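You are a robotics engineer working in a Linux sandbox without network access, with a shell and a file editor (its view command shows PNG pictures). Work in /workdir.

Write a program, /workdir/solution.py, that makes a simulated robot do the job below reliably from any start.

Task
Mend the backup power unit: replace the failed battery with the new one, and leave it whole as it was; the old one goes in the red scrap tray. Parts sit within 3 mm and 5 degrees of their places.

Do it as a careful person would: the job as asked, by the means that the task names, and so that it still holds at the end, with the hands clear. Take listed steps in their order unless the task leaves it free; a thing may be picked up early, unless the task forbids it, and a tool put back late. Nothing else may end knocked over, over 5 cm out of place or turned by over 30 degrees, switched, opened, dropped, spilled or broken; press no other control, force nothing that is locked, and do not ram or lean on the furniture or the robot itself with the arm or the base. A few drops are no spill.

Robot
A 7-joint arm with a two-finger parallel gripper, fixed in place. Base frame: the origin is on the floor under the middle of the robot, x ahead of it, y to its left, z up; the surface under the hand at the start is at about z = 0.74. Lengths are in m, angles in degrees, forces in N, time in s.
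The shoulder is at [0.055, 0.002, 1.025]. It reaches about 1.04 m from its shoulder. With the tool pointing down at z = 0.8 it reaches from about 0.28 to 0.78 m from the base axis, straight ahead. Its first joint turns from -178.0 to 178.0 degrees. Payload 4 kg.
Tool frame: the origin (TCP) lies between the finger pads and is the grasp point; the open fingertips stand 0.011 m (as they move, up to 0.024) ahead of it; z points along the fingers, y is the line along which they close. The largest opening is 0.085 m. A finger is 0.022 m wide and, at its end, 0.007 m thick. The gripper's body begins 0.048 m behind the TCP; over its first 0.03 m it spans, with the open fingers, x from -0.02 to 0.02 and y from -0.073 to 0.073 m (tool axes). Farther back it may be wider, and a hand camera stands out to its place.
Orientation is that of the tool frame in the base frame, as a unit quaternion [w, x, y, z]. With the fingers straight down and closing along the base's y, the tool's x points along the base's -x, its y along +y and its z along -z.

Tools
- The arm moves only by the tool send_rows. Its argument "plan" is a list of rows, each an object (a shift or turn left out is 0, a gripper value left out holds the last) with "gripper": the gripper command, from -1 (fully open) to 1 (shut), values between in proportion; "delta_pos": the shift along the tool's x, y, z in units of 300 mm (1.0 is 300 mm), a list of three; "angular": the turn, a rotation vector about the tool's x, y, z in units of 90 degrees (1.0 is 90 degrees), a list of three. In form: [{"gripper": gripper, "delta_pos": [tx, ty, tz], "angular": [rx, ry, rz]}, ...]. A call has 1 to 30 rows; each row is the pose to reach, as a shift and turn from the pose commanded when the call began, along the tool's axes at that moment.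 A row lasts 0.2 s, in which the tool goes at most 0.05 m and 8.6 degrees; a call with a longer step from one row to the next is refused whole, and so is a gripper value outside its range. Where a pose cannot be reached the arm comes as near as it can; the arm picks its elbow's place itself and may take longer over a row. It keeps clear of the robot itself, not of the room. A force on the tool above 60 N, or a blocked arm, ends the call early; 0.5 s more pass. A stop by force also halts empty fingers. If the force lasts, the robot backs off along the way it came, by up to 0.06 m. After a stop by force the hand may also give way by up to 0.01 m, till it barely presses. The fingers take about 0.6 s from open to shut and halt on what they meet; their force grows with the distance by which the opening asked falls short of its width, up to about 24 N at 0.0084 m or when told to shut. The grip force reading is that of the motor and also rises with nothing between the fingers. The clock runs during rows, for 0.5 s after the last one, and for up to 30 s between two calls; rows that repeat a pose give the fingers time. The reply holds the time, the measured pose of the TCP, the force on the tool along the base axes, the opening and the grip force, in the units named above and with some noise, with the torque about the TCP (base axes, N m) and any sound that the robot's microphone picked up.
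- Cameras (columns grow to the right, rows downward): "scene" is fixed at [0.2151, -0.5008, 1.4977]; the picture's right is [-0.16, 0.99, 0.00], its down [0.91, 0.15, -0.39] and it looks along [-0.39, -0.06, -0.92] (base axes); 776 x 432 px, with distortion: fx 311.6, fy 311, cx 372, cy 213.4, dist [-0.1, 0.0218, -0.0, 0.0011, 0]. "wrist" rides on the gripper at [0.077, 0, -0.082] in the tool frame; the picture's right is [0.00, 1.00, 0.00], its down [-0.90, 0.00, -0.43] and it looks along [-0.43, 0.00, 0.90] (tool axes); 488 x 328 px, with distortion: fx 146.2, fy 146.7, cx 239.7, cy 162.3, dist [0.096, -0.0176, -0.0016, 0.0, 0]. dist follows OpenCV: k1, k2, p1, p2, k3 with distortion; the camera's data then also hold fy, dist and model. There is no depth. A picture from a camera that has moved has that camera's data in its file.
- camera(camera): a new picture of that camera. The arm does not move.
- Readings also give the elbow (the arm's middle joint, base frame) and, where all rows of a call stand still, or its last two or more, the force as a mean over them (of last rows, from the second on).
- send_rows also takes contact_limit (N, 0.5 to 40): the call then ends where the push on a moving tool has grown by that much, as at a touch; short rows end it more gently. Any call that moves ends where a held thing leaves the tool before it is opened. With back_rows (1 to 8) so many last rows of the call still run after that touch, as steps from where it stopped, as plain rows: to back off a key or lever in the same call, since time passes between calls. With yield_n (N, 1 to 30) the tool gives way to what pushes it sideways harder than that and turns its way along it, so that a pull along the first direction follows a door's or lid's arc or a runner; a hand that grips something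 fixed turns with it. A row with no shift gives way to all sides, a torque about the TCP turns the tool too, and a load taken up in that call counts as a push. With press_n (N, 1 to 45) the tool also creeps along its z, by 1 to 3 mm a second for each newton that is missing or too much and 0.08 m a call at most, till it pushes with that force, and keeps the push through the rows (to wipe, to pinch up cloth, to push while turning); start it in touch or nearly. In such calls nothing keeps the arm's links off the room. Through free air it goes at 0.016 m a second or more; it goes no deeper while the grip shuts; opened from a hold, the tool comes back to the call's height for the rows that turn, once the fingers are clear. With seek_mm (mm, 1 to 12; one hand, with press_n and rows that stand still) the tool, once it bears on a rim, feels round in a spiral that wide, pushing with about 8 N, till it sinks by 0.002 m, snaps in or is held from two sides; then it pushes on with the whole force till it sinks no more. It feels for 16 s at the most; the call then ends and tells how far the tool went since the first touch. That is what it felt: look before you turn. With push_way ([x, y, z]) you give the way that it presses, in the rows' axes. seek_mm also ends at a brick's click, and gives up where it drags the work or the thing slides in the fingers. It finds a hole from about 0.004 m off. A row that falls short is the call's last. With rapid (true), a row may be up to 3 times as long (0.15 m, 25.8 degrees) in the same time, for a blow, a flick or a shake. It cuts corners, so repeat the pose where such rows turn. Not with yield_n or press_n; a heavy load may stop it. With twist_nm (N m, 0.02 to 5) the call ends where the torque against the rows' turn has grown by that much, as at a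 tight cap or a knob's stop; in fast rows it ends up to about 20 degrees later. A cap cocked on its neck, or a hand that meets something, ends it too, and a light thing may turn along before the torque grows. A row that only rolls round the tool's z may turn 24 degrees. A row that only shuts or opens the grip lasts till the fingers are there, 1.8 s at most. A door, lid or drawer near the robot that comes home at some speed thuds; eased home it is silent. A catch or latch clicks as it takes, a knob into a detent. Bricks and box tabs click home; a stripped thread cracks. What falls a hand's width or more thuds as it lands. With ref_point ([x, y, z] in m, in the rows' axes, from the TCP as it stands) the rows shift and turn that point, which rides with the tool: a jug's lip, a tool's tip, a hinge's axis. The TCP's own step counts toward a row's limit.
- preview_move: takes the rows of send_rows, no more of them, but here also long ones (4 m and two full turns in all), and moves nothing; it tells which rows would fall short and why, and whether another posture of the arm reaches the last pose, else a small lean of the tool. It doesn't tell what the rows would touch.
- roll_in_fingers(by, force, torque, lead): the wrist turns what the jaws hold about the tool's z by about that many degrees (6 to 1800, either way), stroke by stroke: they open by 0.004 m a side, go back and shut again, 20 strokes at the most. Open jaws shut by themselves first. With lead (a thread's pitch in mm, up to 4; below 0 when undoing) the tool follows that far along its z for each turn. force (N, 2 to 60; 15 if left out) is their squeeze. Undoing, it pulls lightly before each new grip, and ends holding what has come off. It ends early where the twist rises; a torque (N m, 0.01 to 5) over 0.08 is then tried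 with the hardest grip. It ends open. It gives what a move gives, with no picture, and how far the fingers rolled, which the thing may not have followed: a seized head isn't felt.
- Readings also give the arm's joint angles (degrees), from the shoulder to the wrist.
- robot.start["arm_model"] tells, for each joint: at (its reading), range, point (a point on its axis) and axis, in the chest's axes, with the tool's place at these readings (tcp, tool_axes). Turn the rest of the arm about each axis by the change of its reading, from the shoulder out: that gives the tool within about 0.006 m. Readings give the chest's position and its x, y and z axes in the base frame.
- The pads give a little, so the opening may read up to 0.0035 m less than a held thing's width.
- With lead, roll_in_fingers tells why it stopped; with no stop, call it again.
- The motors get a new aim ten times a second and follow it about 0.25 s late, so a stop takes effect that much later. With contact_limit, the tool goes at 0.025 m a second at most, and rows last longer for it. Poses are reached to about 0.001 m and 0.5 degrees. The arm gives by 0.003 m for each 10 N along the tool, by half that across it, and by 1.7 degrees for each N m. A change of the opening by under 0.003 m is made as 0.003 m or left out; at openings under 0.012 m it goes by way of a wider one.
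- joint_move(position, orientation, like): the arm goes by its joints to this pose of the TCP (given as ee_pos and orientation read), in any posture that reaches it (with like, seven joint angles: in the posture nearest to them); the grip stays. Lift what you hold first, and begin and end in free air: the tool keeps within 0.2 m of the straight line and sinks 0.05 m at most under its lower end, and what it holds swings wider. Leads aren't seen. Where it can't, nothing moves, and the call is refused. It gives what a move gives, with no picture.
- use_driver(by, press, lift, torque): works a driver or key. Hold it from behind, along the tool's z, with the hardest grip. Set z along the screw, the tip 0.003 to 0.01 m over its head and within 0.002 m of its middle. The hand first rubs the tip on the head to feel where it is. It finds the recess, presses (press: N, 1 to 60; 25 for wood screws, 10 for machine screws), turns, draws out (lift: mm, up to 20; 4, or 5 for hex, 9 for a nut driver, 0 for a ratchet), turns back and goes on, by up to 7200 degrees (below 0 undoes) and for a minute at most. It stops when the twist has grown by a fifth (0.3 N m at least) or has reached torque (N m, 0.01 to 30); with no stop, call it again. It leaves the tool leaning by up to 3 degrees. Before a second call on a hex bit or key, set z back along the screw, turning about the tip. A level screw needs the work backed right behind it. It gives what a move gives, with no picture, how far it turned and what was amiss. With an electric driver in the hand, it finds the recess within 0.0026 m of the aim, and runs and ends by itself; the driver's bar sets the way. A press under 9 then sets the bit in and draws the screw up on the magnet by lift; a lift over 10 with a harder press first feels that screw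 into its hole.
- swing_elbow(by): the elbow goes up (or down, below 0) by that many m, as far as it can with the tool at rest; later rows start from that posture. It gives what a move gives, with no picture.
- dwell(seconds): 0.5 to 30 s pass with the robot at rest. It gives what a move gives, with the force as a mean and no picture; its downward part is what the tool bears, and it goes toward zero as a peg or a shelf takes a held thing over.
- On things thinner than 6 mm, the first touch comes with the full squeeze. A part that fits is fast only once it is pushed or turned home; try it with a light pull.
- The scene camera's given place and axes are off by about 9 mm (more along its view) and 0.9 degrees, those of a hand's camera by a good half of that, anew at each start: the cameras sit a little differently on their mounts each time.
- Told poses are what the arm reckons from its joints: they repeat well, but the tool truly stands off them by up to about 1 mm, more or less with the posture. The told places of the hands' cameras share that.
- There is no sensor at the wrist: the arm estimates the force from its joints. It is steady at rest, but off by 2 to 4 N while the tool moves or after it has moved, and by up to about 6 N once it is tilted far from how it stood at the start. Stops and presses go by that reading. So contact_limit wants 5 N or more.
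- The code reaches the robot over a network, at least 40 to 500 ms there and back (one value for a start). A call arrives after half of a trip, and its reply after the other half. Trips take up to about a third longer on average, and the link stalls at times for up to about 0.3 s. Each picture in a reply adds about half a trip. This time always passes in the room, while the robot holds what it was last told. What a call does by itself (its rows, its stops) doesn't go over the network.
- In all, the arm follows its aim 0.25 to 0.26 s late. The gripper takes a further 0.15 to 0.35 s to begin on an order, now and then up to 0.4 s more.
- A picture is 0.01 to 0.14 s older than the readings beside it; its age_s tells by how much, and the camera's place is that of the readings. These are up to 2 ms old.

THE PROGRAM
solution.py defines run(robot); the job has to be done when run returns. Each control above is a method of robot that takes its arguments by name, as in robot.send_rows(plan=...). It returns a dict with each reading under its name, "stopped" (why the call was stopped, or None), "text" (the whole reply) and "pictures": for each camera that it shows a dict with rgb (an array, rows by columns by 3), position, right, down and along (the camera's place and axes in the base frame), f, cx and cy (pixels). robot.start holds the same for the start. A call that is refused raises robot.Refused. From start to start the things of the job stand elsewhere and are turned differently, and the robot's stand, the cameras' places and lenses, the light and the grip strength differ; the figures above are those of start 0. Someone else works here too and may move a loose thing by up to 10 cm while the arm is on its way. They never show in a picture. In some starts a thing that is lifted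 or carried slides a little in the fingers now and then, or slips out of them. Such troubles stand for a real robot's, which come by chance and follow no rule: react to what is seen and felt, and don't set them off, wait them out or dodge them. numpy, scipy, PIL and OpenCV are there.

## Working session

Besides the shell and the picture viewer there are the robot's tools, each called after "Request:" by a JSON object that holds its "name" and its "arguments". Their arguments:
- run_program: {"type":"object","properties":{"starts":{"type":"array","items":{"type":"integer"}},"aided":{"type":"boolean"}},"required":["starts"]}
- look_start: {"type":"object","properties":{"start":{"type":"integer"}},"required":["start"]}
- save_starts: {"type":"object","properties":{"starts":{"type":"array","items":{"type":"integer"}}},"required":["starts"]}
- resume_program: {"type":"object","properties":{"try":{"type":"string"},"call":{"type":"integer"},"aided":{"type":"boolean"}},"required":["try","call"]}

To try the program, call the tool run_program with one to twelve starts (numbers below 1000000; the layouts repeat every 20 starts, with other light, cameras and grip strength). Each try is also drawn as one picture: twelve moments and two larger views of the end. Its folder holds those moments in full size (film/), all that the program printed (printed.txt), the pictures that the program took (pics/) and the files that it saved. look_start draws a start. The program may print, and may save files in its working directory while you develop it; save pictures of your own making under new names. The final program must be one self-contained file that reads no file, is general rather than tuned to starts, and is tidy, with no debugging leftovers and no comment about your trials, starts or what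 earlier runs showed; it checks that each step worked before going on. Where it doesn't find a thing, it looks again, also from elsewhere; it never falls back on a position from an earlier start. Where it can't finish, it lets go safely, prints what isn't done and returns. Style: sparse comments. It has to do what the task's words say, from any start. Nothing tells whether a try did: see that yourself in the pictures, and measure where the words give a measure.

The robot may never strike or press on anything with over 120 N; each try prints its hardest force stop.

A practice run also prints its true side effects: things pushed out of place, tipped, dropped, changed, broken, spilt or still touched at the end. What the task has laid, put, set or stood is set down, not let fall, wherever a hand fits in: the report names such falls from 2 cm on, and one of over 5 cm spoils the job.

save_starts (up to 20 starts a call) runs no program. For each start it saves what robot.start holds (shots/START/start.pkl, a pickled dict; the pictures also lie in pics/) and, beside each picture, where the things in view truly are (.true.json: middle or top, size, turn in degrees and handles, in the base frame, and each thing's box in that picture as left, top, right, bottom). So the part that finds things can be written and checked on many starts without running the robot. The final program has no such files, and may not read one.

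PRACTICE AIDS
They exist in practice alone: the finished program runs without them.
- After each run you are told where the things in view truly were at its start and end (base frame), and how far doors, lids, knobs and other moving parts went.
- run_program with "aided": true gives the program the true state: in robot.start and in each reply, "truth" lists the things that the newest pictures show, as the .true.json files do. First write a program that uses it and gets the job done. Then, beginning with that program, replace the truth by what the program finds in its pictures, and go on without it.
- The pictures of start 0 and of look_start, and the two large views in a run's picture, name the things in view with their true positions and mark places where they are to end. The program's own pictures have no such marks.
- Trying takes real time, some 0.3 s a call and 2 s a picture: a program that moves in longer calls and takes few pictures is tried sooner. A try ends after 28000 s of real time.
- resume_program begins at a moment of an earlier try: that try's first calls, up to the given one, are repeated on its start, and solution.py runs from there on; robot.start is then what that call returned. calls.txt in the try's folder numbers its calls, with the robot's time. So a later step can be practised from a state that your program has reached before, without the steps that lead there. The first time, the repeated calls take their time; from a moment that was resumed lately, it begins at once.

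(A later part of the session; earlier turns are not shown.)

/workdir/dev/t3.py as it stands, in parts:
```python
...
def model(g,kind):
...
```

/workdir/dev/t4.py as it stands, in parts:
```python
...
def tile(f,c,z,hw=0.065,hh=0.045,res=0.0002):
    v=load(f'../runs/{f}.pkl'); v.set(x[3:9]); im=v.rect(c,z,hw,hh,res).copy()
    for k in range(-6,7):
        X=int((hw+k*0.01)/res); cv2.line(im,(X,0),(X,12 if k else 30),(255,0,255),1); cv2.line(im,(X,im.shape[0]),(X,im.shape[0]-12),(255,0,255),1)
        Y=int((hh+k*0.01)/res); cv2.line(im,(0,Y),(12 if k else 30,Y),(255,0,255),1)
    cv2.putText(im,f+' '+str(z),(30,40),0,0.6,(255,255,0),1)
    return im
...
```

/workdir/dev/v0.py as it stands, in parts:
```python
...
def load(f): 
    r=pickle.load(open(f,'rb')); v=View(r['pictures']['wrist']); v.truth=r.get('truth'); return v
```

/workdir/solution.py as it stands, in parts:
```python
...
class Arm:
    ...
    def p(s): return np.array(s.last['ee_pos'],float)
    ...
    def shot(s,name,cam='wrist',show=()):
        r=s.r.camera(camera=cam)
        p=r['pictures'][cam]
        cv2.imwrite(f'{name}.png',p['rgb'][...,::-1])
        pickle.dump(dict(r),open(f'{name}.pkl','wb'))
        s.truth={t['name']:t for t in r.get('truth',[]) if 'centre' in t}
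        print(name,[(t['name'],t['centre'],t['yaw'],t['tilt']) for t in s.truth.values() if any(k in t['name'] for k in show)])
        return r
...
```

View /tmp/a.png

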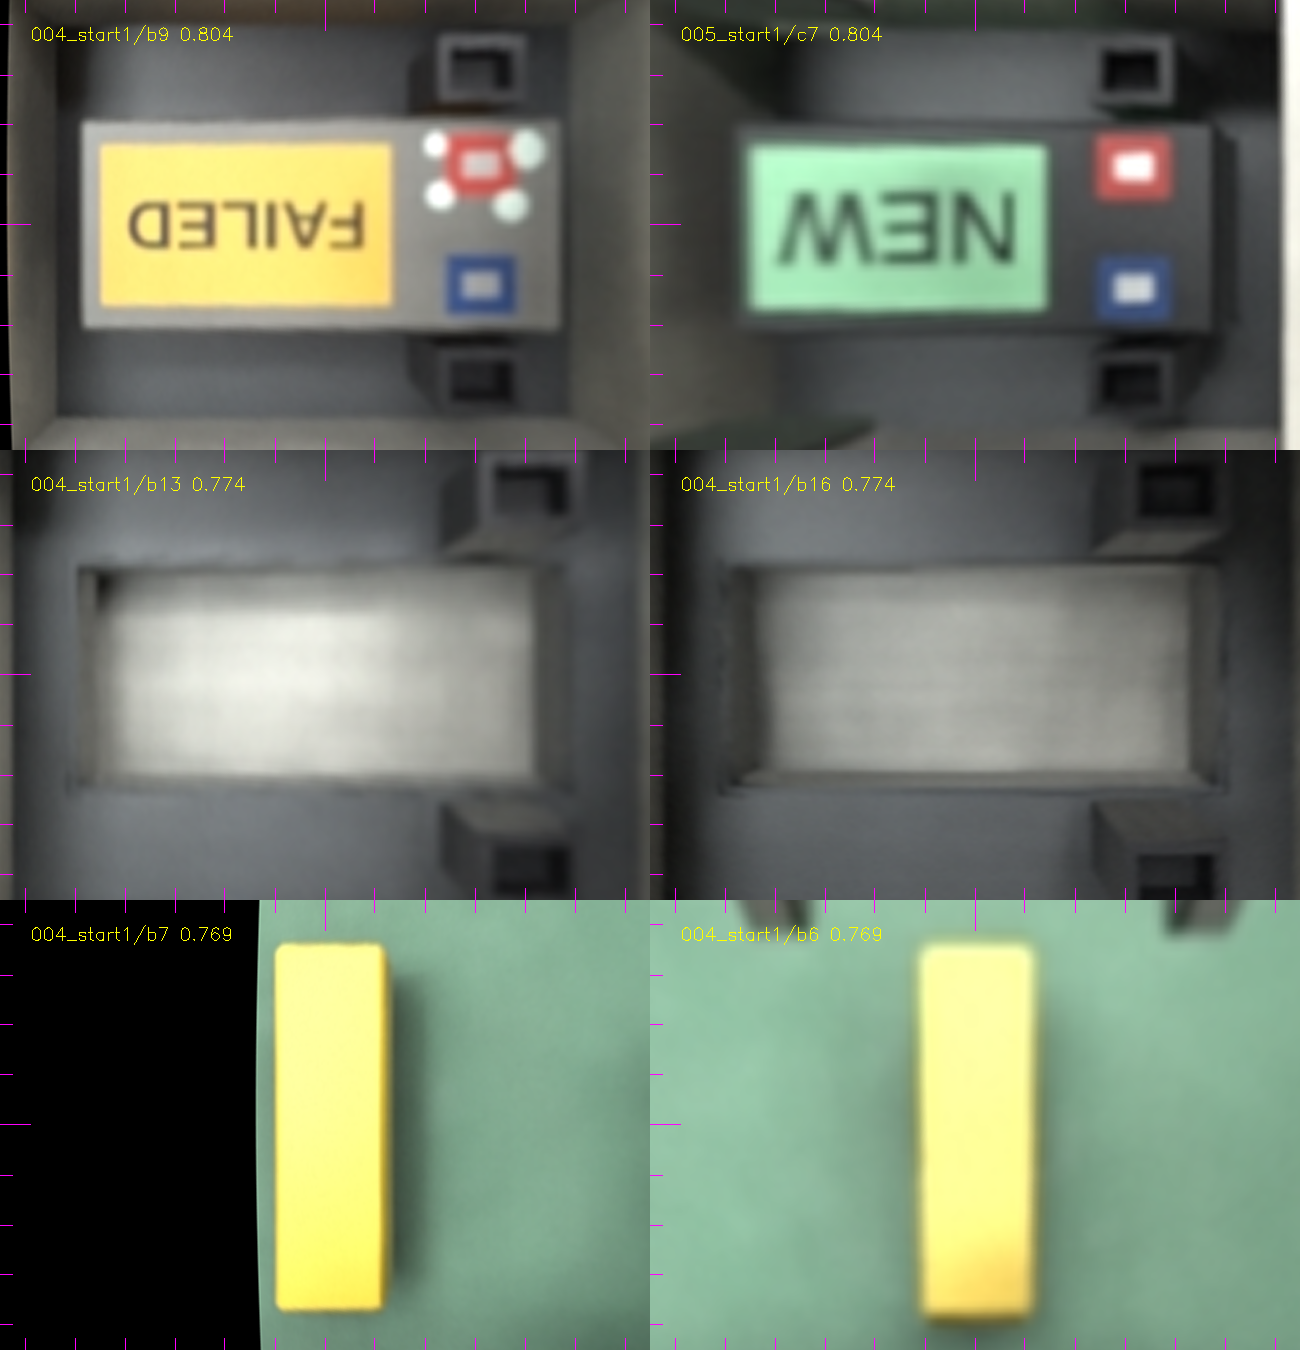

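```bash
cd /workdir/dev; cat > p1_head.py <<'E'
"""Replace the failed battery of the backup power unit.

Cover off, link plug out, failed battery into the scrap tray, new battery in, plug and cover back.
Things are found by colour and measured by fitting their edges in the wrist camera's pictures.
Poses are 4 x 4 matrices in the base frame; lengths are in m, angles in degrees.
"""
import itertools

import cv2
import numpy as np
from scipy.ndimage import gaussian_filter1d, map_coordinates
from scipy.spatial.transform import Rotation

MAT_Z = 0.746
MAT_RGB = np.array([120.0, 170.0, 135.0])
MAX_GAP = 0.085


class Trouble(Exception):
    """A step did not work; it may be tried again."""


class Lost(Trouble):
    """The held part has left the fingers."""


class GiveUp(Exception):
    """The job can't go on."""


# ---------------------------------------------------------------- poses

def pose(p=(0, 0, 0), yaw=0.0, pitch=0.0, roll=0.0):
    T = np.eye(4)
    T[:3, :3] = Rotation.from_euler('ZYX', [yaw, pitch, roll], degrees=True).as_matrix()
    T[:3, 3] = p
    return T


def twist(d):
    T = np.eye(4)
    T[:3, :3] = cv2.Rodrigues(np.array(d[3:6], float))[0]
    T[:3, 3] = d[:3]
    return T


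def inv(T):
    return np.linalg.inv(T)


def apply(T, points):
    return np.asarray(points) @ T[:3, :3].T + T[:3, 3]


def shifted(T, dx=0.0, dy=0.0, dz=0.0):
    T = T.copy()
    T[:3, 3] += (dx, dy, dz)
    return T


def at_height(T, z):
    return shifted(T, dz=z - T[2, 3])


def wrap(angle):
    return (angle + 180) % 360 - 180


def yaw_of(T):
    return np.degrees(np.arctan2(T[1, 0] + T[0, 1] * -np.sign(T[2, 2]), T[0, 0] + T[1, 1] * np.sign(T[2, 2])))


def tilt_of(T):
    return np.degrees(np.arccos(np.clip(T[2, 2], -1, 1)))


def apart(A, B):
    """Distance and angle between two poses."""
    turn = Rotation.from_matrix(A[:3, :3].T @ B[:3, :3]).magnitude()
    return np.linalg.norm(A[:3, 3] - B[:3, 3]), np.degrees(turn)


def tool_down(p, yaw, lean=0.0):
    return pose(p, yaw) @ pose(roll=180) @ pose(pitch=lean)


def corners(centre, half):
    return np.array(centre) + np.array(list(itertools.product((-1, 1), repeat=3))) * half


# ---------------------------------------------------------------- models of the things

# Colour mixes that are higher inside an outline than outside it.
BRIGHT = np.array([0.4, 0.2, 0.4])
GREEN = np.array([0.2, 0.8, 0.0])
WARM = np.array([0.7, 0.0, -0.7])
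RED = np.array([0.8, -0.8, 0.0])
BLUE = np.array([-1.0, 0.0, 1.0])
SLATE = np.array([-0.25, -1.1, 1.0])


def edge(middle, along, length, face, side, mix, weight, flat, fillet=0.0):
    """Sample rows: point, direction, the two face normals, colour mix, weight, flatness, fillet."""
    s = np.linspace(-length, length, int(np.clip(length / 0.003, 2, 14)))
    rest = np.r_[along, face, side, mix, weight, flat, fillet]
    return np.c_[np.array(middle) + s[:, None] * along, np.tile(rest, (len(s), 1))]


def outline(centre, half, mix, weight=1.0, margin=0.003, sides=((0, 1), (0, -1), (1, 1), (1, -1))):
    """The edges of a flat rectangle that faces up."""
    axes = np.eye(3)
    return np.vstack([edge(centre + axes[k] * sign * half[k], axes[1 - k], half[1 - k] - margin,
                           axes[2], axes[k] * sign, mix, weight, 1) for k, sign in sides])


def silhouette(centre, half, mix, weight=1.0, margin=0.004, fillet=0.0):
    """The edges of a box; each counts only where it bounds the box in the picture."""
    axes, rows = np.eye(3), []
    for k, a, b in itertools.product(range(3), (-1, 1), (-1, 1)):
        i, j = (k + 1) % 3, (k + 2) % 3
        if half[k] > margin:
            middle = centre + axes[i] * a * (half[i] - fillet) + axes[j] * b * (half[j] - fillet)
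            rows.append(edge(middle, axes[k], half[k] - margin, axes[i] * a, axes[j] * b, mix, weight, 0, fillet))
    return np.vstack(rows)


class Model:
    """A thing in its own frame (z up): solid boxes, edges, and coloured patches as seen from above.

    A patch is (colour, weight, x, y, half x, half y); later patches cover earlier ones.
    """

    def __init__(self, name, boxes, edges, patches, patch_z, symmetric=False):
        self.name, self.boxes, self.edges = name, boxes, np.vstack(edges)
        self.patches, self.patch_z, self.symmetric = patches, patch_z, symmetric
        self.points = np.vstack([corners(*box) for box in boxes])
        self.bottom, self.top = self.points[:, 2].min(), self.points[:, 2].max()


class Part(Model):
    """A thing that is handled; the jaws close along its y on a width, with their tips at tip_z."""

    def __init__(self, name, width, tip_z, slack, home, entry, **model):
        super().__init__(name, **model)
        self.width, self.tip_z, self.slack, self.home, self.entry = width, tip_z, slack, home, entry


def battery(name, label_mix, label, body, terminals):
    top = 0.026
    edges = [outline((-0.015, 0, top), (0.029, 0.016), label_mix)]
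    edges += [outline((0.032, y, top), (0.007, 0.006), mix, 0.6) for y, mix in terminals]
    patches = [(body, 1, 0, 0, 0.0485, 0.0215), (label, 1.5, -0.015, 0, 0.029, 0.016),
               ('red', 0.4, 0.032, 0.012, 0.007, 0.006), ('blue', 0.4, 0.032, -0.012, 0.007, 0.006)]
    return Part(name, width=0.043, tip_z=0.005, slack=0.010, home=pose((-0.0003, 0, 0.032)), entry=0.022,
                boxes=[((0, 0, 0), (0.0485, 0.0215, top))], edges=edges, patches=patches, patch_z=top)


def unit(closed):
    """The unit's frame lies on the mat under the middle of the battery bay, with x toward the outlets."""
    rim = 0.076
    boxes = [((-0.066, 0, rim / 2), (0.003, 0.056, rim / 2)), ((0.1046, 0, rim / 2), (0.0416, 0.056, rim / 2)),
             ((0, 0, 0.003), (0.063, 0.048, 0.003))]
    case = silhouette((0.0386, 0, rim / 2), (0.1075, 0.056, rim / 2), BRIGHT, margin=0.01)
    case = case[case[:, 2] > rim - 1e-4]
    edges = [case[case[:, 0] > -0.068] if closed else case]
    patches = [('white', 1, 0.0386, 0, 0.1075, 0.056)]
    for s in (-1, 1):
        boxes += [((0, s * 0.052, rim / 2), (0.063, 0.004, rim / 2)),
                  ((0, s * 0.035, 0.014), (0.063, 0.0125, 0.014)), ((s * 0.056, 0, 0.014), (0.007, 0.048, 0.014)),
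                  ((0.0313, s * 0.0315, 0.029), (0.008, 0.007, 0.029))]
        edges.append(outline((0.1053, s * 0.025, rim + 0.0005), (0.024, 0.017), -BRIGHT, margin=0.005))
        patches.append(('dark', 0.5, 0.1053, s * 0.025, 0.024, 0.017))
    if closed:
        patches.append(('slate', 1, 0, 0, 0.067, 0.052))
    else:
        edges.append(outline((0, 0, rim), (0.063, 0.048), -BRIGHT, 0.5, margin=0.006))
        patches.append((None, 0, 0, 0, 0.063, 0.048))
    return Model('power unit', boxes, edges, patches, rim)


UNIT_CLOSED, UNIT_OPEN = unit(True), unit(False)
TRAY = Model('scrap tray',
             boxes=[((0, 0, 0.002), (0.075, 0.055, 0.002))]
             + [((0, s * 0.052, 0.012), (0.075, 0.003, 0.012)) for s in (-1, 1)]
             + [((s * 0.072, 0, 0.012), (0.003, 0.055, 0.012)) for s in (-1, 1)],
             edges=[silhouette((0, 0, 0.012), (0.075, 0.055, 0.012), RED, margin=0.012, fillet=0.002)],
             patches=[('not red', 0.7, 0, 0, 0.09, 0.07), ('red', 1, 0, 0, 0.075, 0.055)],
             patch_z=0.022, symmetric=True)
COVER = Part('cover', width=0.016, tip_z=-0.003, slack=0.020, home=pose((0, 0, 0.084)), entry=0.006,
             boxes=[((0, 0, -0.0065), (0.067, 0.052, 0.0015)), ((0, 0, -0.011), (0.062, 0.047, 0.003)),
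                    ((0, 0, 0.0045), (0.032, 0.008, 0.0095))],
             edges=[silhouette((0, 0, -0.0065), (0.067, 0.052, 0.0015), SLATE, margin=0.007)],
             patches=[('not slate', 0.7, 0, 0, 0.08, 0.065), ('slate', 1, 0, 0, 0.067, 0.052)],
             patch_z=-0.005, symmetric=True)
PLUG = Part('link plug', width=0.022, tip_z=-0.001, slack=0.012, home=pose((0.0313, 0, 0.0615), yaw=-90),
            entry=0.0085,
            boxes=[((0, 0, 0.004), (0.037, 0.011, 0.0075))]
            + [((s * 0.0315, 0, -0.0075), (0.004, 0.005, 0.004)) for s in (-1, 1)],
            edges=[silhouette((0, 0, 0.004), (0.037, 0.011, 0.0075), WARM, margin=0.003, fillet=0.002)],
            patches=[('not warm', 0.7, 0, 0, 0.048, 0.022), ('warm', 1, 0, 0, 0.037, 0.011)],
            patch_z=0.008, symmetric=True)
OLD = battery('failed battery', WARM, 'warm', 'grey', [(-0.012, BLUE)])
NEW = battery('new battery', GREEN, 'green', 'dark', [(0.012, RED), (-0.012, BLUE)])


def tip_ahead(gap):
    """How far the fingertips stand ahead of the TCP."""
    return np.sqrt(0.0575 ** 2 - (gap / 2 - 0.0057) ** 2) - 0.033


def hand_pieces(gap):
    """Convex pieces of the gripper in the tool frame."""
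    g, t = gap / 2, tip_ahead(gap)
    profiles = [(0.011, [(g, t), (g + 0.0075, t), (g + 0.009, t - 0.0375), (g, t - 0.0375)]),
                (0.013, [(g + 0.001, t - 0.0375), (g + 0.009, t - 0.019), (g + 0.014, t - 0.034), (g + 0.001, t - 0.05)]),
                (0.013, [(g + 0.01, t - 0.035), (g + 0.02, t - 0.041), (g + 0.032, t - 0.047), (g + 0.032, t - 0.057),
                         (g + 0.001, t - 0.05)]),
                (0.0195, [(g + 0.001, t - 0.042), (g + 0.012, t - 0.039), (g + 0.014, t - 0.047), (0.02, -0.08),
                          (0.007, -0.078)]),
                (0.012, [(g + 0.02, t - 0.05), (g + 0.032, t - 0.05), (0.068, -0.07), (0.068, -0.092), (0.03, -0.09)]),
                (0.02, [(0, -0.063), (0.022, -0.063), (0.04, -0.09), (0, -0.09)]),
                (0.037, [(0, -0.076), (0.022, -0.08), (0.03, -0.1), (0, -0.1)])]
    return [np.array([(a * half, s * y, z) for y, z in points for a in (-1, 1)])
            for half, points in profiles for s in (-1, 1)]


E
cat > p2_vision.py <<'E'
# ---------------------------------------------------------------- pictures

MOUNT = pose((0.077, 0, -0.082), pitch=-25.5) @ pose(yaw=90)


def ramp(x, low, high):
    return np.clip((x - low) / (high - low), 0, 1)


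def colour_map(rgb, name):
    """How well each pixel, balanced on the mat, fits a named colour (0 to 1)."""
    if name.startswith('not '):
        return 1 - colour_map(rgb, name[4:])
    r, g, b = np.moveaxis(np.log(rgb + 10), -1, 0)
    level = rgb.mean(-1)
    neutral = ramp(np.hypot(r - g, b - g), 0.3, 0.18)
    return {'green': lambda: ramp(g - r, 0.1, 0.2) * ramp(g - b, 0.05, 0.13) * ramp(level, 35, 60),
            'warm': lambda: ramp(np.minimum(r, g) - b, 0.15, 0.35) * ramp(r - g, -0.22, -0.1),
            'red': lambda: ramp(r - g, 0.25, 0.55) * ramp(g - b, 0.6, 0.4),
            'blue': lambda: ramp(b - r, 0.2, 0.45) * ramp(b - g, 0.1, 0.25),
            'slate': lambda: ramp(b - r, 0.1, 0.22) * ramp(b - g, 0.0, 0.08) * ramp(level, 35, 55),
            'white': lambda: neutral * ramp(level, 110, 150),
            'grey': lambda: neutral,
            'dark': lambda: ramp(level, 115, 80)}[name]()


class Lens:
    """What is learnt about the wrist camera: the error of its mount, and how far bright edges spread (px)."""

    def __init__(self):
        self.error, self.spread = np.zeros(6), 0.7


class Shot:
    """A picture with its geometry; for the wrist camera also the tool's pose and what the hand hides."""

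    def __init__(self, picture, lens=None, gap=MAX_GAP):
        self.lens, self.gap = lens, gap
        self.f = np.array([picture['f'], picture.get('fy', picture['f'])])
        self.c = np.array([picture['cx'], picture['cy']])
        self.dist = picture.get('dist', np.zeros(5))
        u, _, vt = np.linalg.svd(np.array([picture['right'], picture['down'], picture['along']]).T)
        self.told = pose(picture['position'])
        self.told[:3, :3] = u @ vt
        self.tool = self.told @ inv(MOUNT)
        raw = np.asarray(picture['rgb'], np.float32)
        smooth = cv2.blur(raw, (3, 3))
        mat = smooth[colour_map(smooth, 'green') > 0.9]
        self.rgb = raw * (MAT_RGB / np.median(mat, axis=0) if len(mat) > 500 else np.ones(3)).astype(np.float32)
        self.free = np.ones(raw.shape[:2], np.uint8)
        if lens:
            for piece in hand_pieces(gap):
                self.hide(apply(self.tool, piece))

    @property
    def camera(self):
        return self.tool @ twist(self.lens.error) @ MOUNT if self.lens else self.told

    def project(self, points):
        camera = self.camera
        q = (points - camera[:3, 3]) @ camera[:3, :3]
        xy = q[..., :2] / np.maximum(q[..., 2:], 1e-3)
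        radius = np.linalg.norm(xy, axis=-1, keepdims=True)
        beyond = np.maximum(radius / 2.0, 1)
        x, y = np.moveaxis(xy / beyond, -1, 0)
        k1, k2, p1, p2, k3 = self.dist
        r2 = x * x + y * y
        radial = 1 + r2 * (k1 + r2 * (k2 + r2 * k3))
        bent = np.stack([x * radial + 2 * p1 * x * y + p2 * (r2 + 2 * x * x),
                         y * radial + p1 * (r2 + 2 * y * y) + 2 * p2 * x * y], -1)
        return bent * np.minimum(beyond, 20) * self.f + self.c

    def hide(self, points, grow=3):
        """Leave out the part of the picture that a convex body covers."""
        hull = cv2.convexHull(np.round(self.project(points)).astype(np.int32))
        cv2.fillConvexPoly(self.free, hull, 0)
        cv2.polylines(self.free, [hull], True, 0, 2 * grow - 1)

    def sees(self, pixels, border=2):
        h, w = self.free.shape
        x, y = np.moveaxis(np.round(pixels).astype(int), -1, 0)
        inside = (x >= border) & (x < w - border) & (y >= border) & (y < h - border)
        return inside & (self.free[np.clip(y, 0, h - 1), np.clip(x, 0, w - 1)] > 0)

    def from_above(self, frame, half, step):
        """The picture redrawn on the frame's xy plane: colours, where they are valid, and the grid's points."""
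        x, y = np.meshgrid(np.arange(-half[0], half[0], step), np.arange(-half[1], half[1], step))
        points = apply(frame, np.stack([x, y, np.zeros_like(x)], -1))
        pixels = self.project(points).astype(np.float32)
        return cv2.remap(self.rgb, pixels[..., 0], pixels[..., 1], cv2.INTER_LINEAR), self.sees(pixels), points


def search(shot, model, frame, half, yaws=None):
    """The best match of the model's patches, upright at the frame's height: pose and score (0 to 1)."""
    size = max(np.hypot(abs(p[2]) + p[4], abs(p[3]) + p[5]) for p in model.patches)
    step = 0.004 if size > 0.08 else 0.0025
    rgb, valid, points = shot.from_above(shifted(frame, dz=model.patch_z), np.add(half, size), step)
    maps = {p[0]: np.where(valid, colour_map(rgb, p[0]), 0.4).astype(np.float32) for p in model.patches if p[0]}
    n = int(size / step)
    x, y = np.meshgrid(*[np.arange(-n, n + 1) * step] * 2)
    best = (-1.0, frame)
    for yaw in (range(0, 180 if model.symmetric else 360, 5) if yaws is None else yaws):
        c, s = np.cos(np.radians(yaw)), np.sin(np.radians(yaw))
        owner = np.full(x.shape, -1)
        for i, (_, _, px, py, hx, hy) in enumerate(model.patches):
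            owner[(abs(c * x + s * y - px) <= hx) & (abs(c * y - s * x - py) <= hy)] = i
        score = 0
        for i, (colour, weight, *_) in enumerate(model.patches):
            if colour:
                kernel = ((owner == i) / (owner == i).sum()).astype(np.float32)
                mean = cv2.matchTemplate(maps[colour], kernel, cv2.TM_CCORR)
                score = score + weight * np.log(np.maximum(mean, 0) + 0.05)
        row, col = np.unravel_index(np.argmax(score), score.shape)
        value = np.exp(score[row, col] / sum(p[1] for p in model.patches)) - 0.05
        if value > best[0]:
            best = (value, pose(points[row + n, col + n] - (0, 0, model.patch_z), yaw_of(frame) + yaw))
    return best[1], best[0]


class Edges:
    """Where a shot shows the edges of a model, looked for within a radius (px) of where a pose puts them."""

    def __init__(self, shot, edges, T, radius):
        eye = apply(inv(T), shot.camera[:3, 3])
        ray = eye - edges[:, :3]
        ray /= np.linalg.norm(ray, axis=1, keepdims=True)
        face, side = np.sum(ray * edges[:, 6:9], 1), np.sum(ray * edges[:, 9:12], 1)
        flat = edges[:, 16] > 0
        keep = np.where(flat, face > 0.3, face * side < 0)
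        edges, ray, flat = edges[keep], ray[keep], flat[keep]
        out = np.cross(edges[:, 3:6], ray)
        out /= np.linalg.norm(out, axis=1, keepdims=True) + 1e-9
        out *= np.sign(np.sum(out * (edges[:, 9:12] + ~flat[:, None] * edges[:, 6:9]), 1))[:, None]
        points = edges[:, :3] + out * edges[:, 17:]
        at = shot.project(apply(T, points))
        along = shot.project(apply(T, points + 1e-4 * edges[:, 3:6])) - at
        along /= np.linalg.norm(along, axis=1, keepdims=True) + 1e-12
        normal = along[:, ::-1] * (1, -1)
        normal *= np.sign(np.sum(normal * (shot.project(apply(T, points + 1e-4 * out)) - at), 1))[:, None]
        seen = shot.sees(at, 5)
        edges, points, at, along, normal = (a[seen] for a in (edges, points, at, along, normal))

        offsets = np.arange(-radius - 2.5, radius + 2.6, 0.5)
        grid = (at[:, None, None] + offsets[:, None, None] * normal[:, None, None]
                + np.array([-1.0, 0, 1])[:, None] * along[:, None, None])
        colours = np.stack([map_coordinates(shot.rgb[..., k], [grid[..., 1], grid[..., 0]], order=1, mode='nearest')
                            for k in range(3)], -1).mean(2)
        fall = -2 * gaussian_filter1d(np.sum(colours * edges[:, None, 12:15], -1), 1.5, order=1, mode='nearest')
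        rows = np.arange(len(at))
        k = 5 + np.argmax((fall * np.exp(-0.5 * (offsets / (radius + 1)) ** 2))[:, 5:-5], axis=1)
        for _ in range(2):
            k = np.clip(k + np.argmax([fall[rows, k - 1], fall[rows, k], fall[rows, k + 1]], 0) - 1, 5, len(offsets) - 6)
        before, peak, after = fall[rows, k - 1], fall[rows, k], fall[rows, k + 1]
        found = (peak > 4) & (peak >= before) & (peak >= after)
        offset = offsets[k] + 0.25 * (before - after) / np.minimum(before - 2 * peak + after, -1e-6)
        inner, outer = colours[rows, k - 5].mean(-1), colours[rows, k + 5].mean(-1)

        self.shot, self.count = shot, len(at)
        self.points, self.normal = points[found], normal[found]
        self.pixels = (at + offset[:, None] * normal)[found]
        self.contrast = ((inner - outer) / (inner + outer + 1))[found]
        self.weight = (edges[:, 15] * ramp(peak, 0, 12))[found]

    def misses(self, T):
        gap = np.sum((self.shot.project(apply(T, self.points)) - self.pixels) * self.normal, 1)
        return gap + self.shot.lens.spread * self.contrast


def solve(residuals, x, sigma, scale):
    """Robust Gauss-Newton steps on x, held to zero by a prior of width sigma; also gives x's deviations."""
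    for _ in range(4):
        r, weight = residuals(x)
        J = np.stack([(residuals(x + 1e-5 * e)[0] - r) / 1e-5 for e in np.eye(len(x))], 1)
        w = weight / (1 + (r / scale) ** 2) / max(scale, 0.6) ** 2
        H = J.T @ (J * w[:, None]) + np.diag(sigma ** -2)
        x = x - np.linalg.solve(H, J.T @ (w * r) + x / sigma ** 2)
    return x, np.sqrt(np.diag(np.linalg.inv(H)))


def freedom(shift, turn):
    return np.r_[np.maximum(shift, 1e-6), np.radians(np.maximum(turn, 1e-4))]


FLAT = freedom((0.02, 0.02, 0), (0, 0, 15))
FREE = freedom((0.02, 0.02, 0.02), (20, 20, 15))
IN_JAWS = freedom((0.01, 0.0007, 0.01), (0.7, 15, 0.7))
MOUNT_ERROR = freedom((0.005, 0.005, 0.005), (0.6, 0.6, 0.6))


class Fit:
    """A pose refined on the edges in some shots; `good` is the share of the visible edge points that agree."""

    def __init__(self, shots, edges, start, sigma, radii=(6, 4, 2.5, 1.5), calibrate=False):
        lens = shots[0].lens
        x = np.zeros(6)
        if calibrate:
            x, sigma = np.r_[x, lens.error, lens.spread], np.r_[sigma, MOUNT_ERROR, 1.0]

        def residuals(x):
            if calibrate:
                lens.error, lens.spread = x[6:12], x[12]
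            T = start @ twist(x)
            return np.concatenate([e.misses(T) for e in found]), np.concatenate([e.weight for e in found])

        for radius in radii:
            found = [Edges(shot, edges, start @ twist(x), radius) for shot in shots]
            x, self.deviation = solve(residuals, x, sigma, radius / 4)
        self.pose = start @ twist(x)
        self.hits = int(np.sum(abs(residuals(x)[0]) < 0.9))
        self.good = self.hits / max(sum(e.count for e in found), 20)

    def holds(self, share=0.6, within=0.001):
        return self.good >= share and max(self.deviation[:2]) < within


E
cat > mk.sh <<'E'
#!/bin/bash
cd /workdir/dev
cat p1_head.py p2_vision.py > vis.py
if [ -f p3_arm.py ]; then cat p1_head.py p2_vision.py p3_arm.py p4_job.py > sol.py; fi
if [ "$1" = final ]; then cp sol.py ../solution.py; elif [ "$1" = dev ]; then cat sol.py harness.py > ../solution.py; fi
E
chmod +x mk.sh; ./mk.sh
cat > t5.py <<'E'
from vis import *
import pickle,time
np.set_printoptions(precision=2,suppress=True,linewidth=200)
lens=Lens(); x=np.load('cal1.npy'); lens.error=x[3:9]
ims=[]
for f,gap in [('002_start1/a1',0.085),('002_start1/a6',0.016),('004_start1/b3',0.022),('004_start1/b11',0.043)]:
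    s=Shot(pickle.load(open(f'../runs/{f}.pkl','rb'))['pictures']['wrist'],lens,gap)
    im=cv2.resize(np.clip(s.rgb*1.3,0,255).astype(np.uint8),None,fx=1.5,fy=1.5)
    m=cv2.resize(s.free,None,fx=1.5,fy=1.5,interpolation=0); cs,_=cv2.findContours(m,cv2.RETR_LIST,cv2.CHAIN_APPROX_NONE); cv2.drawContours(im,cs,-1,(255,0,255),1)
    ims.append(im)
cv2.imwrite('/tmp/a.png',np.vstack([np.hstack(ims[i:i+2]) for i in (0,2)])[...,::-1])
E
python3 t5.py
```

```text
(no output)
```

View /tmp/a.png

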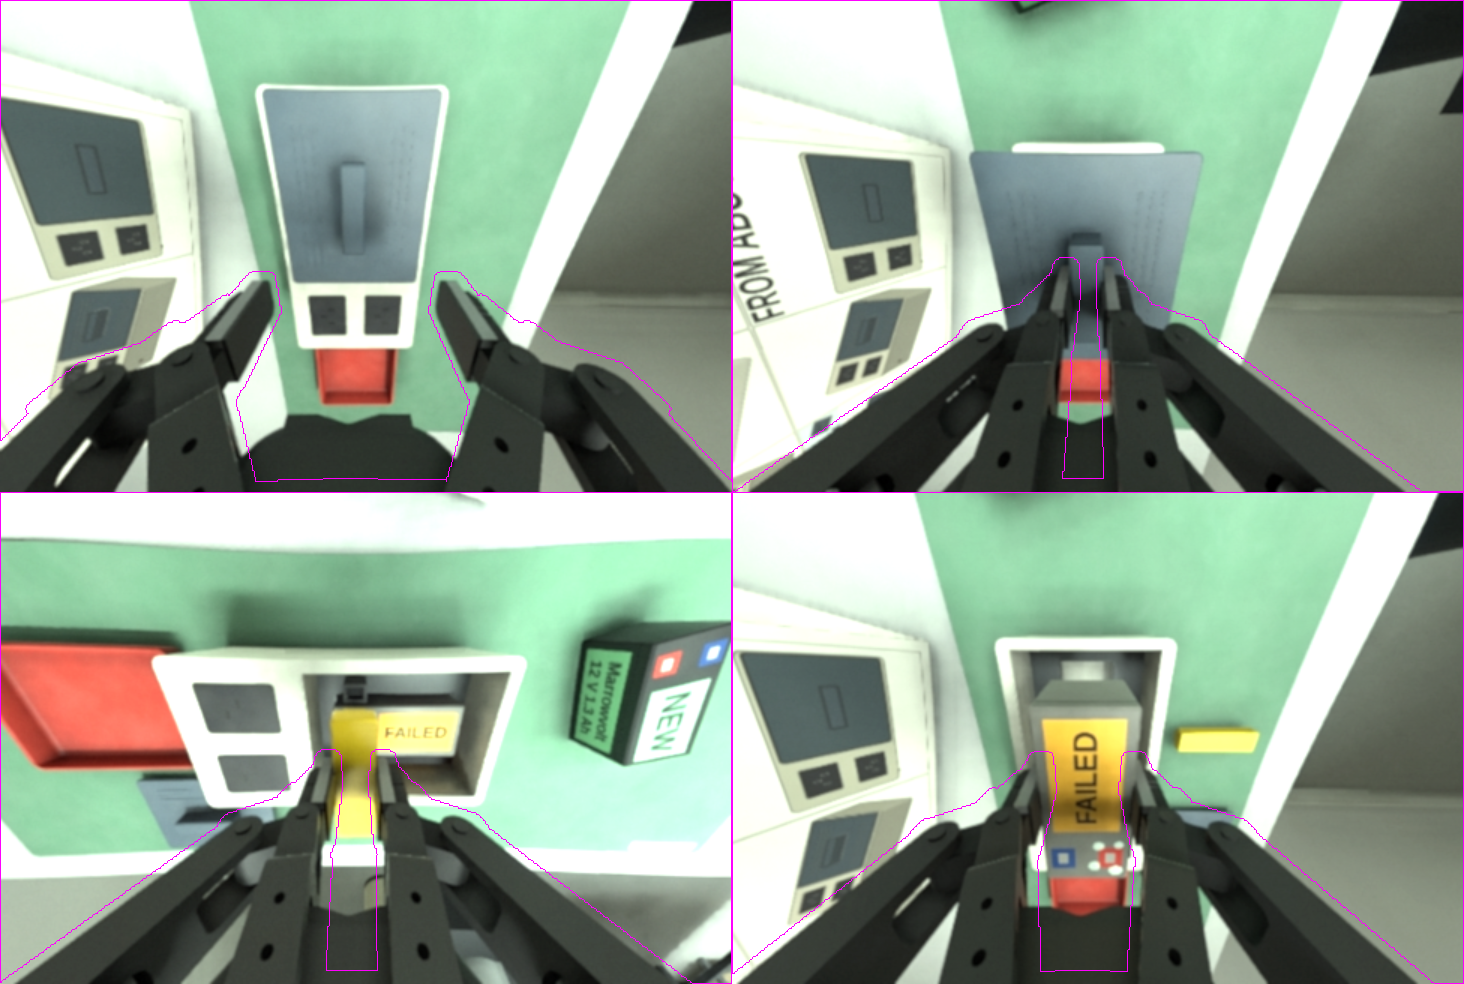

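```bash
cd /workdir; ls; ls dev; cat dev/mk.sh; cat dev/p1_head.py
```

```text
dev
pics
runs
shots
show.py
show2.py
solution.py
start0
cal1.npy
lib0.py
mk.sh
mont.py
p1_head.py
p2_vision.py
t1.py
t2.py
t3.py
t4.py
t5.py
v0.py
vis.py
#!/bin/bash
cd /workdir/dev
cat p1_head.py p2_vision.py > vis.py
if [ -f p3_arm.py ]; then cat p1_head.py p2_vision.py p3_arm.py p4_job.py > sol.py; fi
if [ "$1" = final ]; then cp sol.py ../solution.py; elif [ "$1" = dev ]; then cat sol.py harness.py > ../solution.py; fi
"""Replace the failed battery of the backup power unit.

Cover off, link plug out, failed battery into the scrap tray, new battery in, plug and cover back.
Things are found by colour and measured by fitting their edges in the wrist camera's pictures.
Poses are 4 x 4 matrices in the base frame; lengths are in m, angles in degrees.
"""
import itertools

import cv2
import numpy as np
from scipy.ndimage import gaussian_filter1d, map_coordinates
from scipy.spatial.transform import Rotation

MAT_Z = 0.746
MAT_RGB = np.array([120.0, 170.0, 135.0])
MAX_GAP = 0.085


class Trouble(Exception):
    """A step did not work; it may be tried again."""


class Lost(Trouble):
    """The held part has left the fingers."""


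class GiveUp(Exception):
    """The job can't go on."""


# ---------------------------------------------------------------- poses

def pose(p=(0, 0, 0), yaw=0.0, pitch=0.0, roll=0.0):
    T = np.eye(4)
    T[:3, :3] = Rotation.from_euler('ZYX', [yaw, pitch, roll], degrees=True).as_matrix()
    T[:3, 3] = p
    return T


def twist(d):
    T = np.eye(4)
    T[:3, :3] = cv2.Rodrigues(np.array(d[3:6], float))[0]
    T[:3, 3] = d[:3]
    return T


def inv(T):
    return np.linalg.inv(T)


def apply(T, points):
    return np.asarray(points) @ T[:3, :3].T + T[:3, 3]


def shifted(T, dx=0.0, dy=0.0, dz=0.0):
    T = T.copy()
    T[:3, 3] += (dx, dy, dz)
    return T


def at_height(T, z):
    return shifted(T, dz=z - T[2, 3])


def wrap(angle):
    return (angle + 180) % 360 - 180


def yaw_of(T):
    return np.degrees(np.arctan2(T[1, 0] + T[0, 1] * -np.sign(T[2, 2]), T[0, 0] + T[1, 1] * np.sign(T[2, 2])))


def tilt_of(T):
    return np.degrees(np.arccos(np.clip(T[2, 2], -1, 1)))


def apart(A, B):
    """Distance and angle between two poses."""
    turn = Rotation.from_matrix(A[:3, :3].T @ B[:3, :3]).magnitude()
    return np.linalg.norm(A[:3, 3] - B[:3, 3]), np.degrees(turn)


def tool_down(p, yaw, lean=0.0):
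    return pose(p, yaw) @ pose(roll=180) @ pose(pitch=lean)


def corners(centre, half):
    return np.array(centre) + np.array(list(itertools.product((-1, 1), repeat=3))) * half


# ---------------------------------------------------------------- models of the things

# Colour mixes that are higher inside an outline than outside it.
BRIGHT = np.array([0.4, 0.2, 0.4])
GREEN = np.array([0.2, 0.8, 0.0])
WARM = np.array([0.7, 0.0, -0.7])
RED = np.array([0.8, -0.8, 0.0])
BLUE = np.array([-1.0, 0.0, 1.0])
SLATE = np.array([-0.25, -1.1, 1.0])


def edge(middle, along, length, face, side, mix, weight, flat, fillet=0.0):
    """Sample rows: point, direction, the two face normals, colour mix, weight, flatness, fillet."""
    s = np.linspace(-length, length, int(np.clip(length / 0.003, 2, 14)))
    rest = np.r_[along, face, side, mix, weight, flat, fillet]
    return np.c_[np.array(middle) + s[:, None] * along, np.tile(rest, (len(s), 1))]


def outline(centre, half, mix, weight=1.0, margin=0.003, sides=((0, 1), (0, -1), (1, 1), (1, -1))):
    """The edges of a flat rectangle that faces up."""
    axes = np.eye(3)
    return np.vstack([edge(centre + axes[k] * sign * half[k], axes[1 - k], half[1 - k] - margin,
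                           axes[2], axes[k] * sign, mix, weight, 1) for k, sign in sides])


def silhouette(centre, half, mix, weight=1.0, margin=0.004, fillet=0.0):
    """The edges of a box; each counts only where it bounds the box in the picture."""
    axes, rows = np.eye(3), []
    for k, a, b in itertools.product(range(3), (-1, 1), (-1, 1)):
        i, j = (k + 1) % 3, (k + 2) % 3
        if half[k] > margin:
            middle = centre + axes[i] * a * (half[i] - fillet) + axes[j] * b * (half[j] - fillet)
            rows.append(edge(middle, axes[k], half[k] - margin, axes[i] * a, axes[j] * b, mix, weight, 0, fillet))
    return np.vstack(rows)


class Model:
    """A thing in its own frame (z up): solid boxes, edges, and coloured patches as seen from above.

    A patch is (colour, weight, x, y, half x, half y); later patches cover earlier ones.
    """

    def __init__(self, name, boxes, edges, patches, patch_z, symmetric=False):
        self.name, self.boxes, self.edges = name, boxes, np.vstack(edges)
        self.patches, self.patch_z, self.symmetric = patches, patch_z, symmetric
        self.points = np.vstack([corners(*box) for box in boxes])
        self.bottom, self.top = self.points[:, 2].min(), self.points[:, 2].max()


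class Part(Model):
    """A thing that is handled; the jaws close along its y on a width, with their tips at tip_z."""

    def __init__(self, name, width, tip_z, slack, home, entry, **model):
        super().__init__(name, **model)
        self.width, self.tip_z, self.slack, self.home, self.entry = width, tip_z, slack, home, entry


def battery(name, label_mix, label, body, terminals):
    top = 0.026
    edges = [outline((-0.015, 0, top), (0.029, 0.016), label_mix)]
    edges += [outline((0.032, y, top), (0.007, 0.006), mix, 0.6) for y, mix in terminals]
    patches = [(body, 1, 0, 0, 0.0485, 0.0215), (label, 1.5, -0.015, 0, 0.029, 0.016),
               ('red', 0.4, 0.032, 0.012, 0.007, 0.006), ('blue', 0.4, 0.032, -0.012, 0.007, 0.006)]
    return Part(name, width=0.043, tip_z=0.005, slack=0.010, home=pose((-0.0003, 0, 0.032)), entry=0.022,
                boxes=[((0, 0, 0), (0.0485, 0.0215, top))], edges=edges, patches=patches, patch_z=top)


def unit(closed):
    """The unit's frame lies on the mat under the middle of the battery bay, with x toward the outlets."""
    rim = 0.076
    boxes = [((-0.066, 0, rim / 2), (0.003, 0.056, rim / 2)), ((0.1046, 0, rim / 2), (0.0416, 0.056, rim / 2)),
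             ((0, 0, 0.003), (0.063, 0.048, 0.003))]
    case = silhouette((0.0386, 0, rim / 2), (0.1075, 0.056, rim / 2), BRIGHT, margin=0.01)
    case = case[case[:, 2] > rim - 1e-4]
    edges = [case[case[:, 0] > -0.068] if closed else case]
    patches = [('white', 1, 0.0386, 0, 0.1075, 0.056)]
    for s in (-1, 1):
        boxes += [((0, s * 0.052, rim / 2), (0.063, 0.004, rim / 2)),
                  ((0, s * 0.035, 0.014), (0.063, 0.0125, 0.014)), ((s * 0.056, 0, 0.014), (0.007, 0.048, 0.014)),
                  ((0.0313, s * 0.0315, 0.029), (0.008, 0.007, 0.029))]
        edges.append(outline((0.1053, s * 0.025, rim + 0.0005), (0.024, 0.017), -BRIGHT, margin=0.005))
        patches.append(('dark', 0.5, 0.1053, s * 0.025, 0.024, 0.017))
    if closed:
        patches.append(('slate', 1, 0, 0, 0.067, 0.052))
    else:
        edges.append(outline((0, 0, rim), (0.063, 0.048), -BRIGHT, 0.5, margin=0.006))
        patches.append((None, 0, 0, 0, 0.063, 0.048))
    return Model('power unit', boxes, edges, patches, rim)


UNIT_CLOSED, UNIT_OPEN = unit(True), unit(False)
TRAY = Model('scrap tray',
             boxes=[((0, 0, 0.002), (0.075, 0.055, 0.002))]
             + [((0, s * 0.052, 0.012), (0.075, 0.003, 0.012)) for s in (-1, 1)]
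             + [((s * 0.072, 0, 0.012), (0.003, 0.055, 0.012)) for s in (-1, 1)],
             edges=[silhouette((0, 0, 0.012), (0.075, 0.055, 0.012), RED, margin=0.012, fillet=0.002)],
             patches=[('not red', 0.7, 0, 0, 0.09, 0.07), ('red', 1, 0, 0, 0.075, 0.055)],
             patch_z=0.022, symmetric=True)
COVER = Part('cover', width=0.016, tip_z=-0.003, slack=0.020, home=pose((0, 0, 0.084)), entry=0.006,
             boxes=[((0, 0, -0.0065), (0.067, 0.052, 0.0015)), ((0, 0, -0.011), (0.062, 0.047, 0.003)),
                    ((0, 0, 0.0045), (0.032, 0.008, 0.0095))],
             edges=[silhouette((0, 0, -0.0065), (0.067, 0.052, 0.0015), SLATE, margin=0.007)],
             patches=[('not slate', 0.7, 0, 0, 0.08, 0.065), ('slate', 1, 0, 0, 0.067, 0.052)],
             patch_z=-0.005, symmetric=True)
PLUG = Part('link plug', width=0.022, tip_z=-0.001, slack=0.012, home=pose((0.0313, 0, 0.0615), yaw=-90),
            entry=0.0085,
            boxes=[((0, 0, 0.004), (0.037, 0.011, 0.0075))]
            + [((s * 0.0315, 0, -0.0075), (0.004, 0.005, 0.004)) for s in (-1, 1)],
            edges=[silhouette((0, 0, 0.004), (0.037, 0.011, 0.0075), WARM, margin=0.003, fillet=0.002)],
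            patches=[('not warm', 0.7, 0, 0, 0.048, 0.022), ('warm', 1, 0, 0, 0.037, 0.011)],
            patch_z=0.008, symmetric=True)
OLD = battery('failed battery', WARM, 'warm', 'grey', [(-0.012, BLUE)])
NEW = battery('new battery', GREEN, 'green', 'dark', [(0.012, RED), (-0.012, BLUE)])


def tip_ahead(gap):
    """How far the fingertips stand ahead of the TCP."""
    return np.sqrt(0.0575 ** 2 - (gap / 2 - 0.0057) ** 2) - 0.033


def hand_pieces(gap):
    """Convex pieces of the gripper in the tool frame."""
    g, t = gap / 2, tip_ahead(gap)
    profiles = [(0.011, [(g, t), (g + 0.0075, t), (g + 0.009, t - 0.0375), (g, t - 0.0375)]),
                (0.013, [(g + 0.001, t - 0.0375), (g + 0.009, t - 0.019), (g + 0.014, t - 0.034), (g + 0.001, t - 0.05)]),
                (0.013, [(g + 0.01, t - 0.035), (g + 0.02, t - 0.041), (g + 0.032, t - 0.047), (g + 0.032, t - 0.057),
                         (g + 0.001, t - 0.05)]),
                (0.0195, [(g + 0.001, t - 0.042), (g + 0.012, t - 0.039), (g + 0.014, t - 0.047), (0.02, -0.08),
                          (0.007, -0.078)]),
                (0.012, [(g + 0.02, t - 0.05), (g + 0.032, t - 0.05), (0.068, -0.07), (0.068, -0.092), (0.03, -0.09)]),
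                (0.02, [(0, -0.063), (0.022, -0.063), (0.04, -0.09), (0, -0.09)]),
                (0.037, [(0, -0.076), (0.022, -0.08), (0.03, -0.1), (0, -0.1)])]
    return [np.array([(a * half, s * y, z) for y, z in points for a in (-1, 1)])
            for half, points in profiles for s in (-1, 1)]
```

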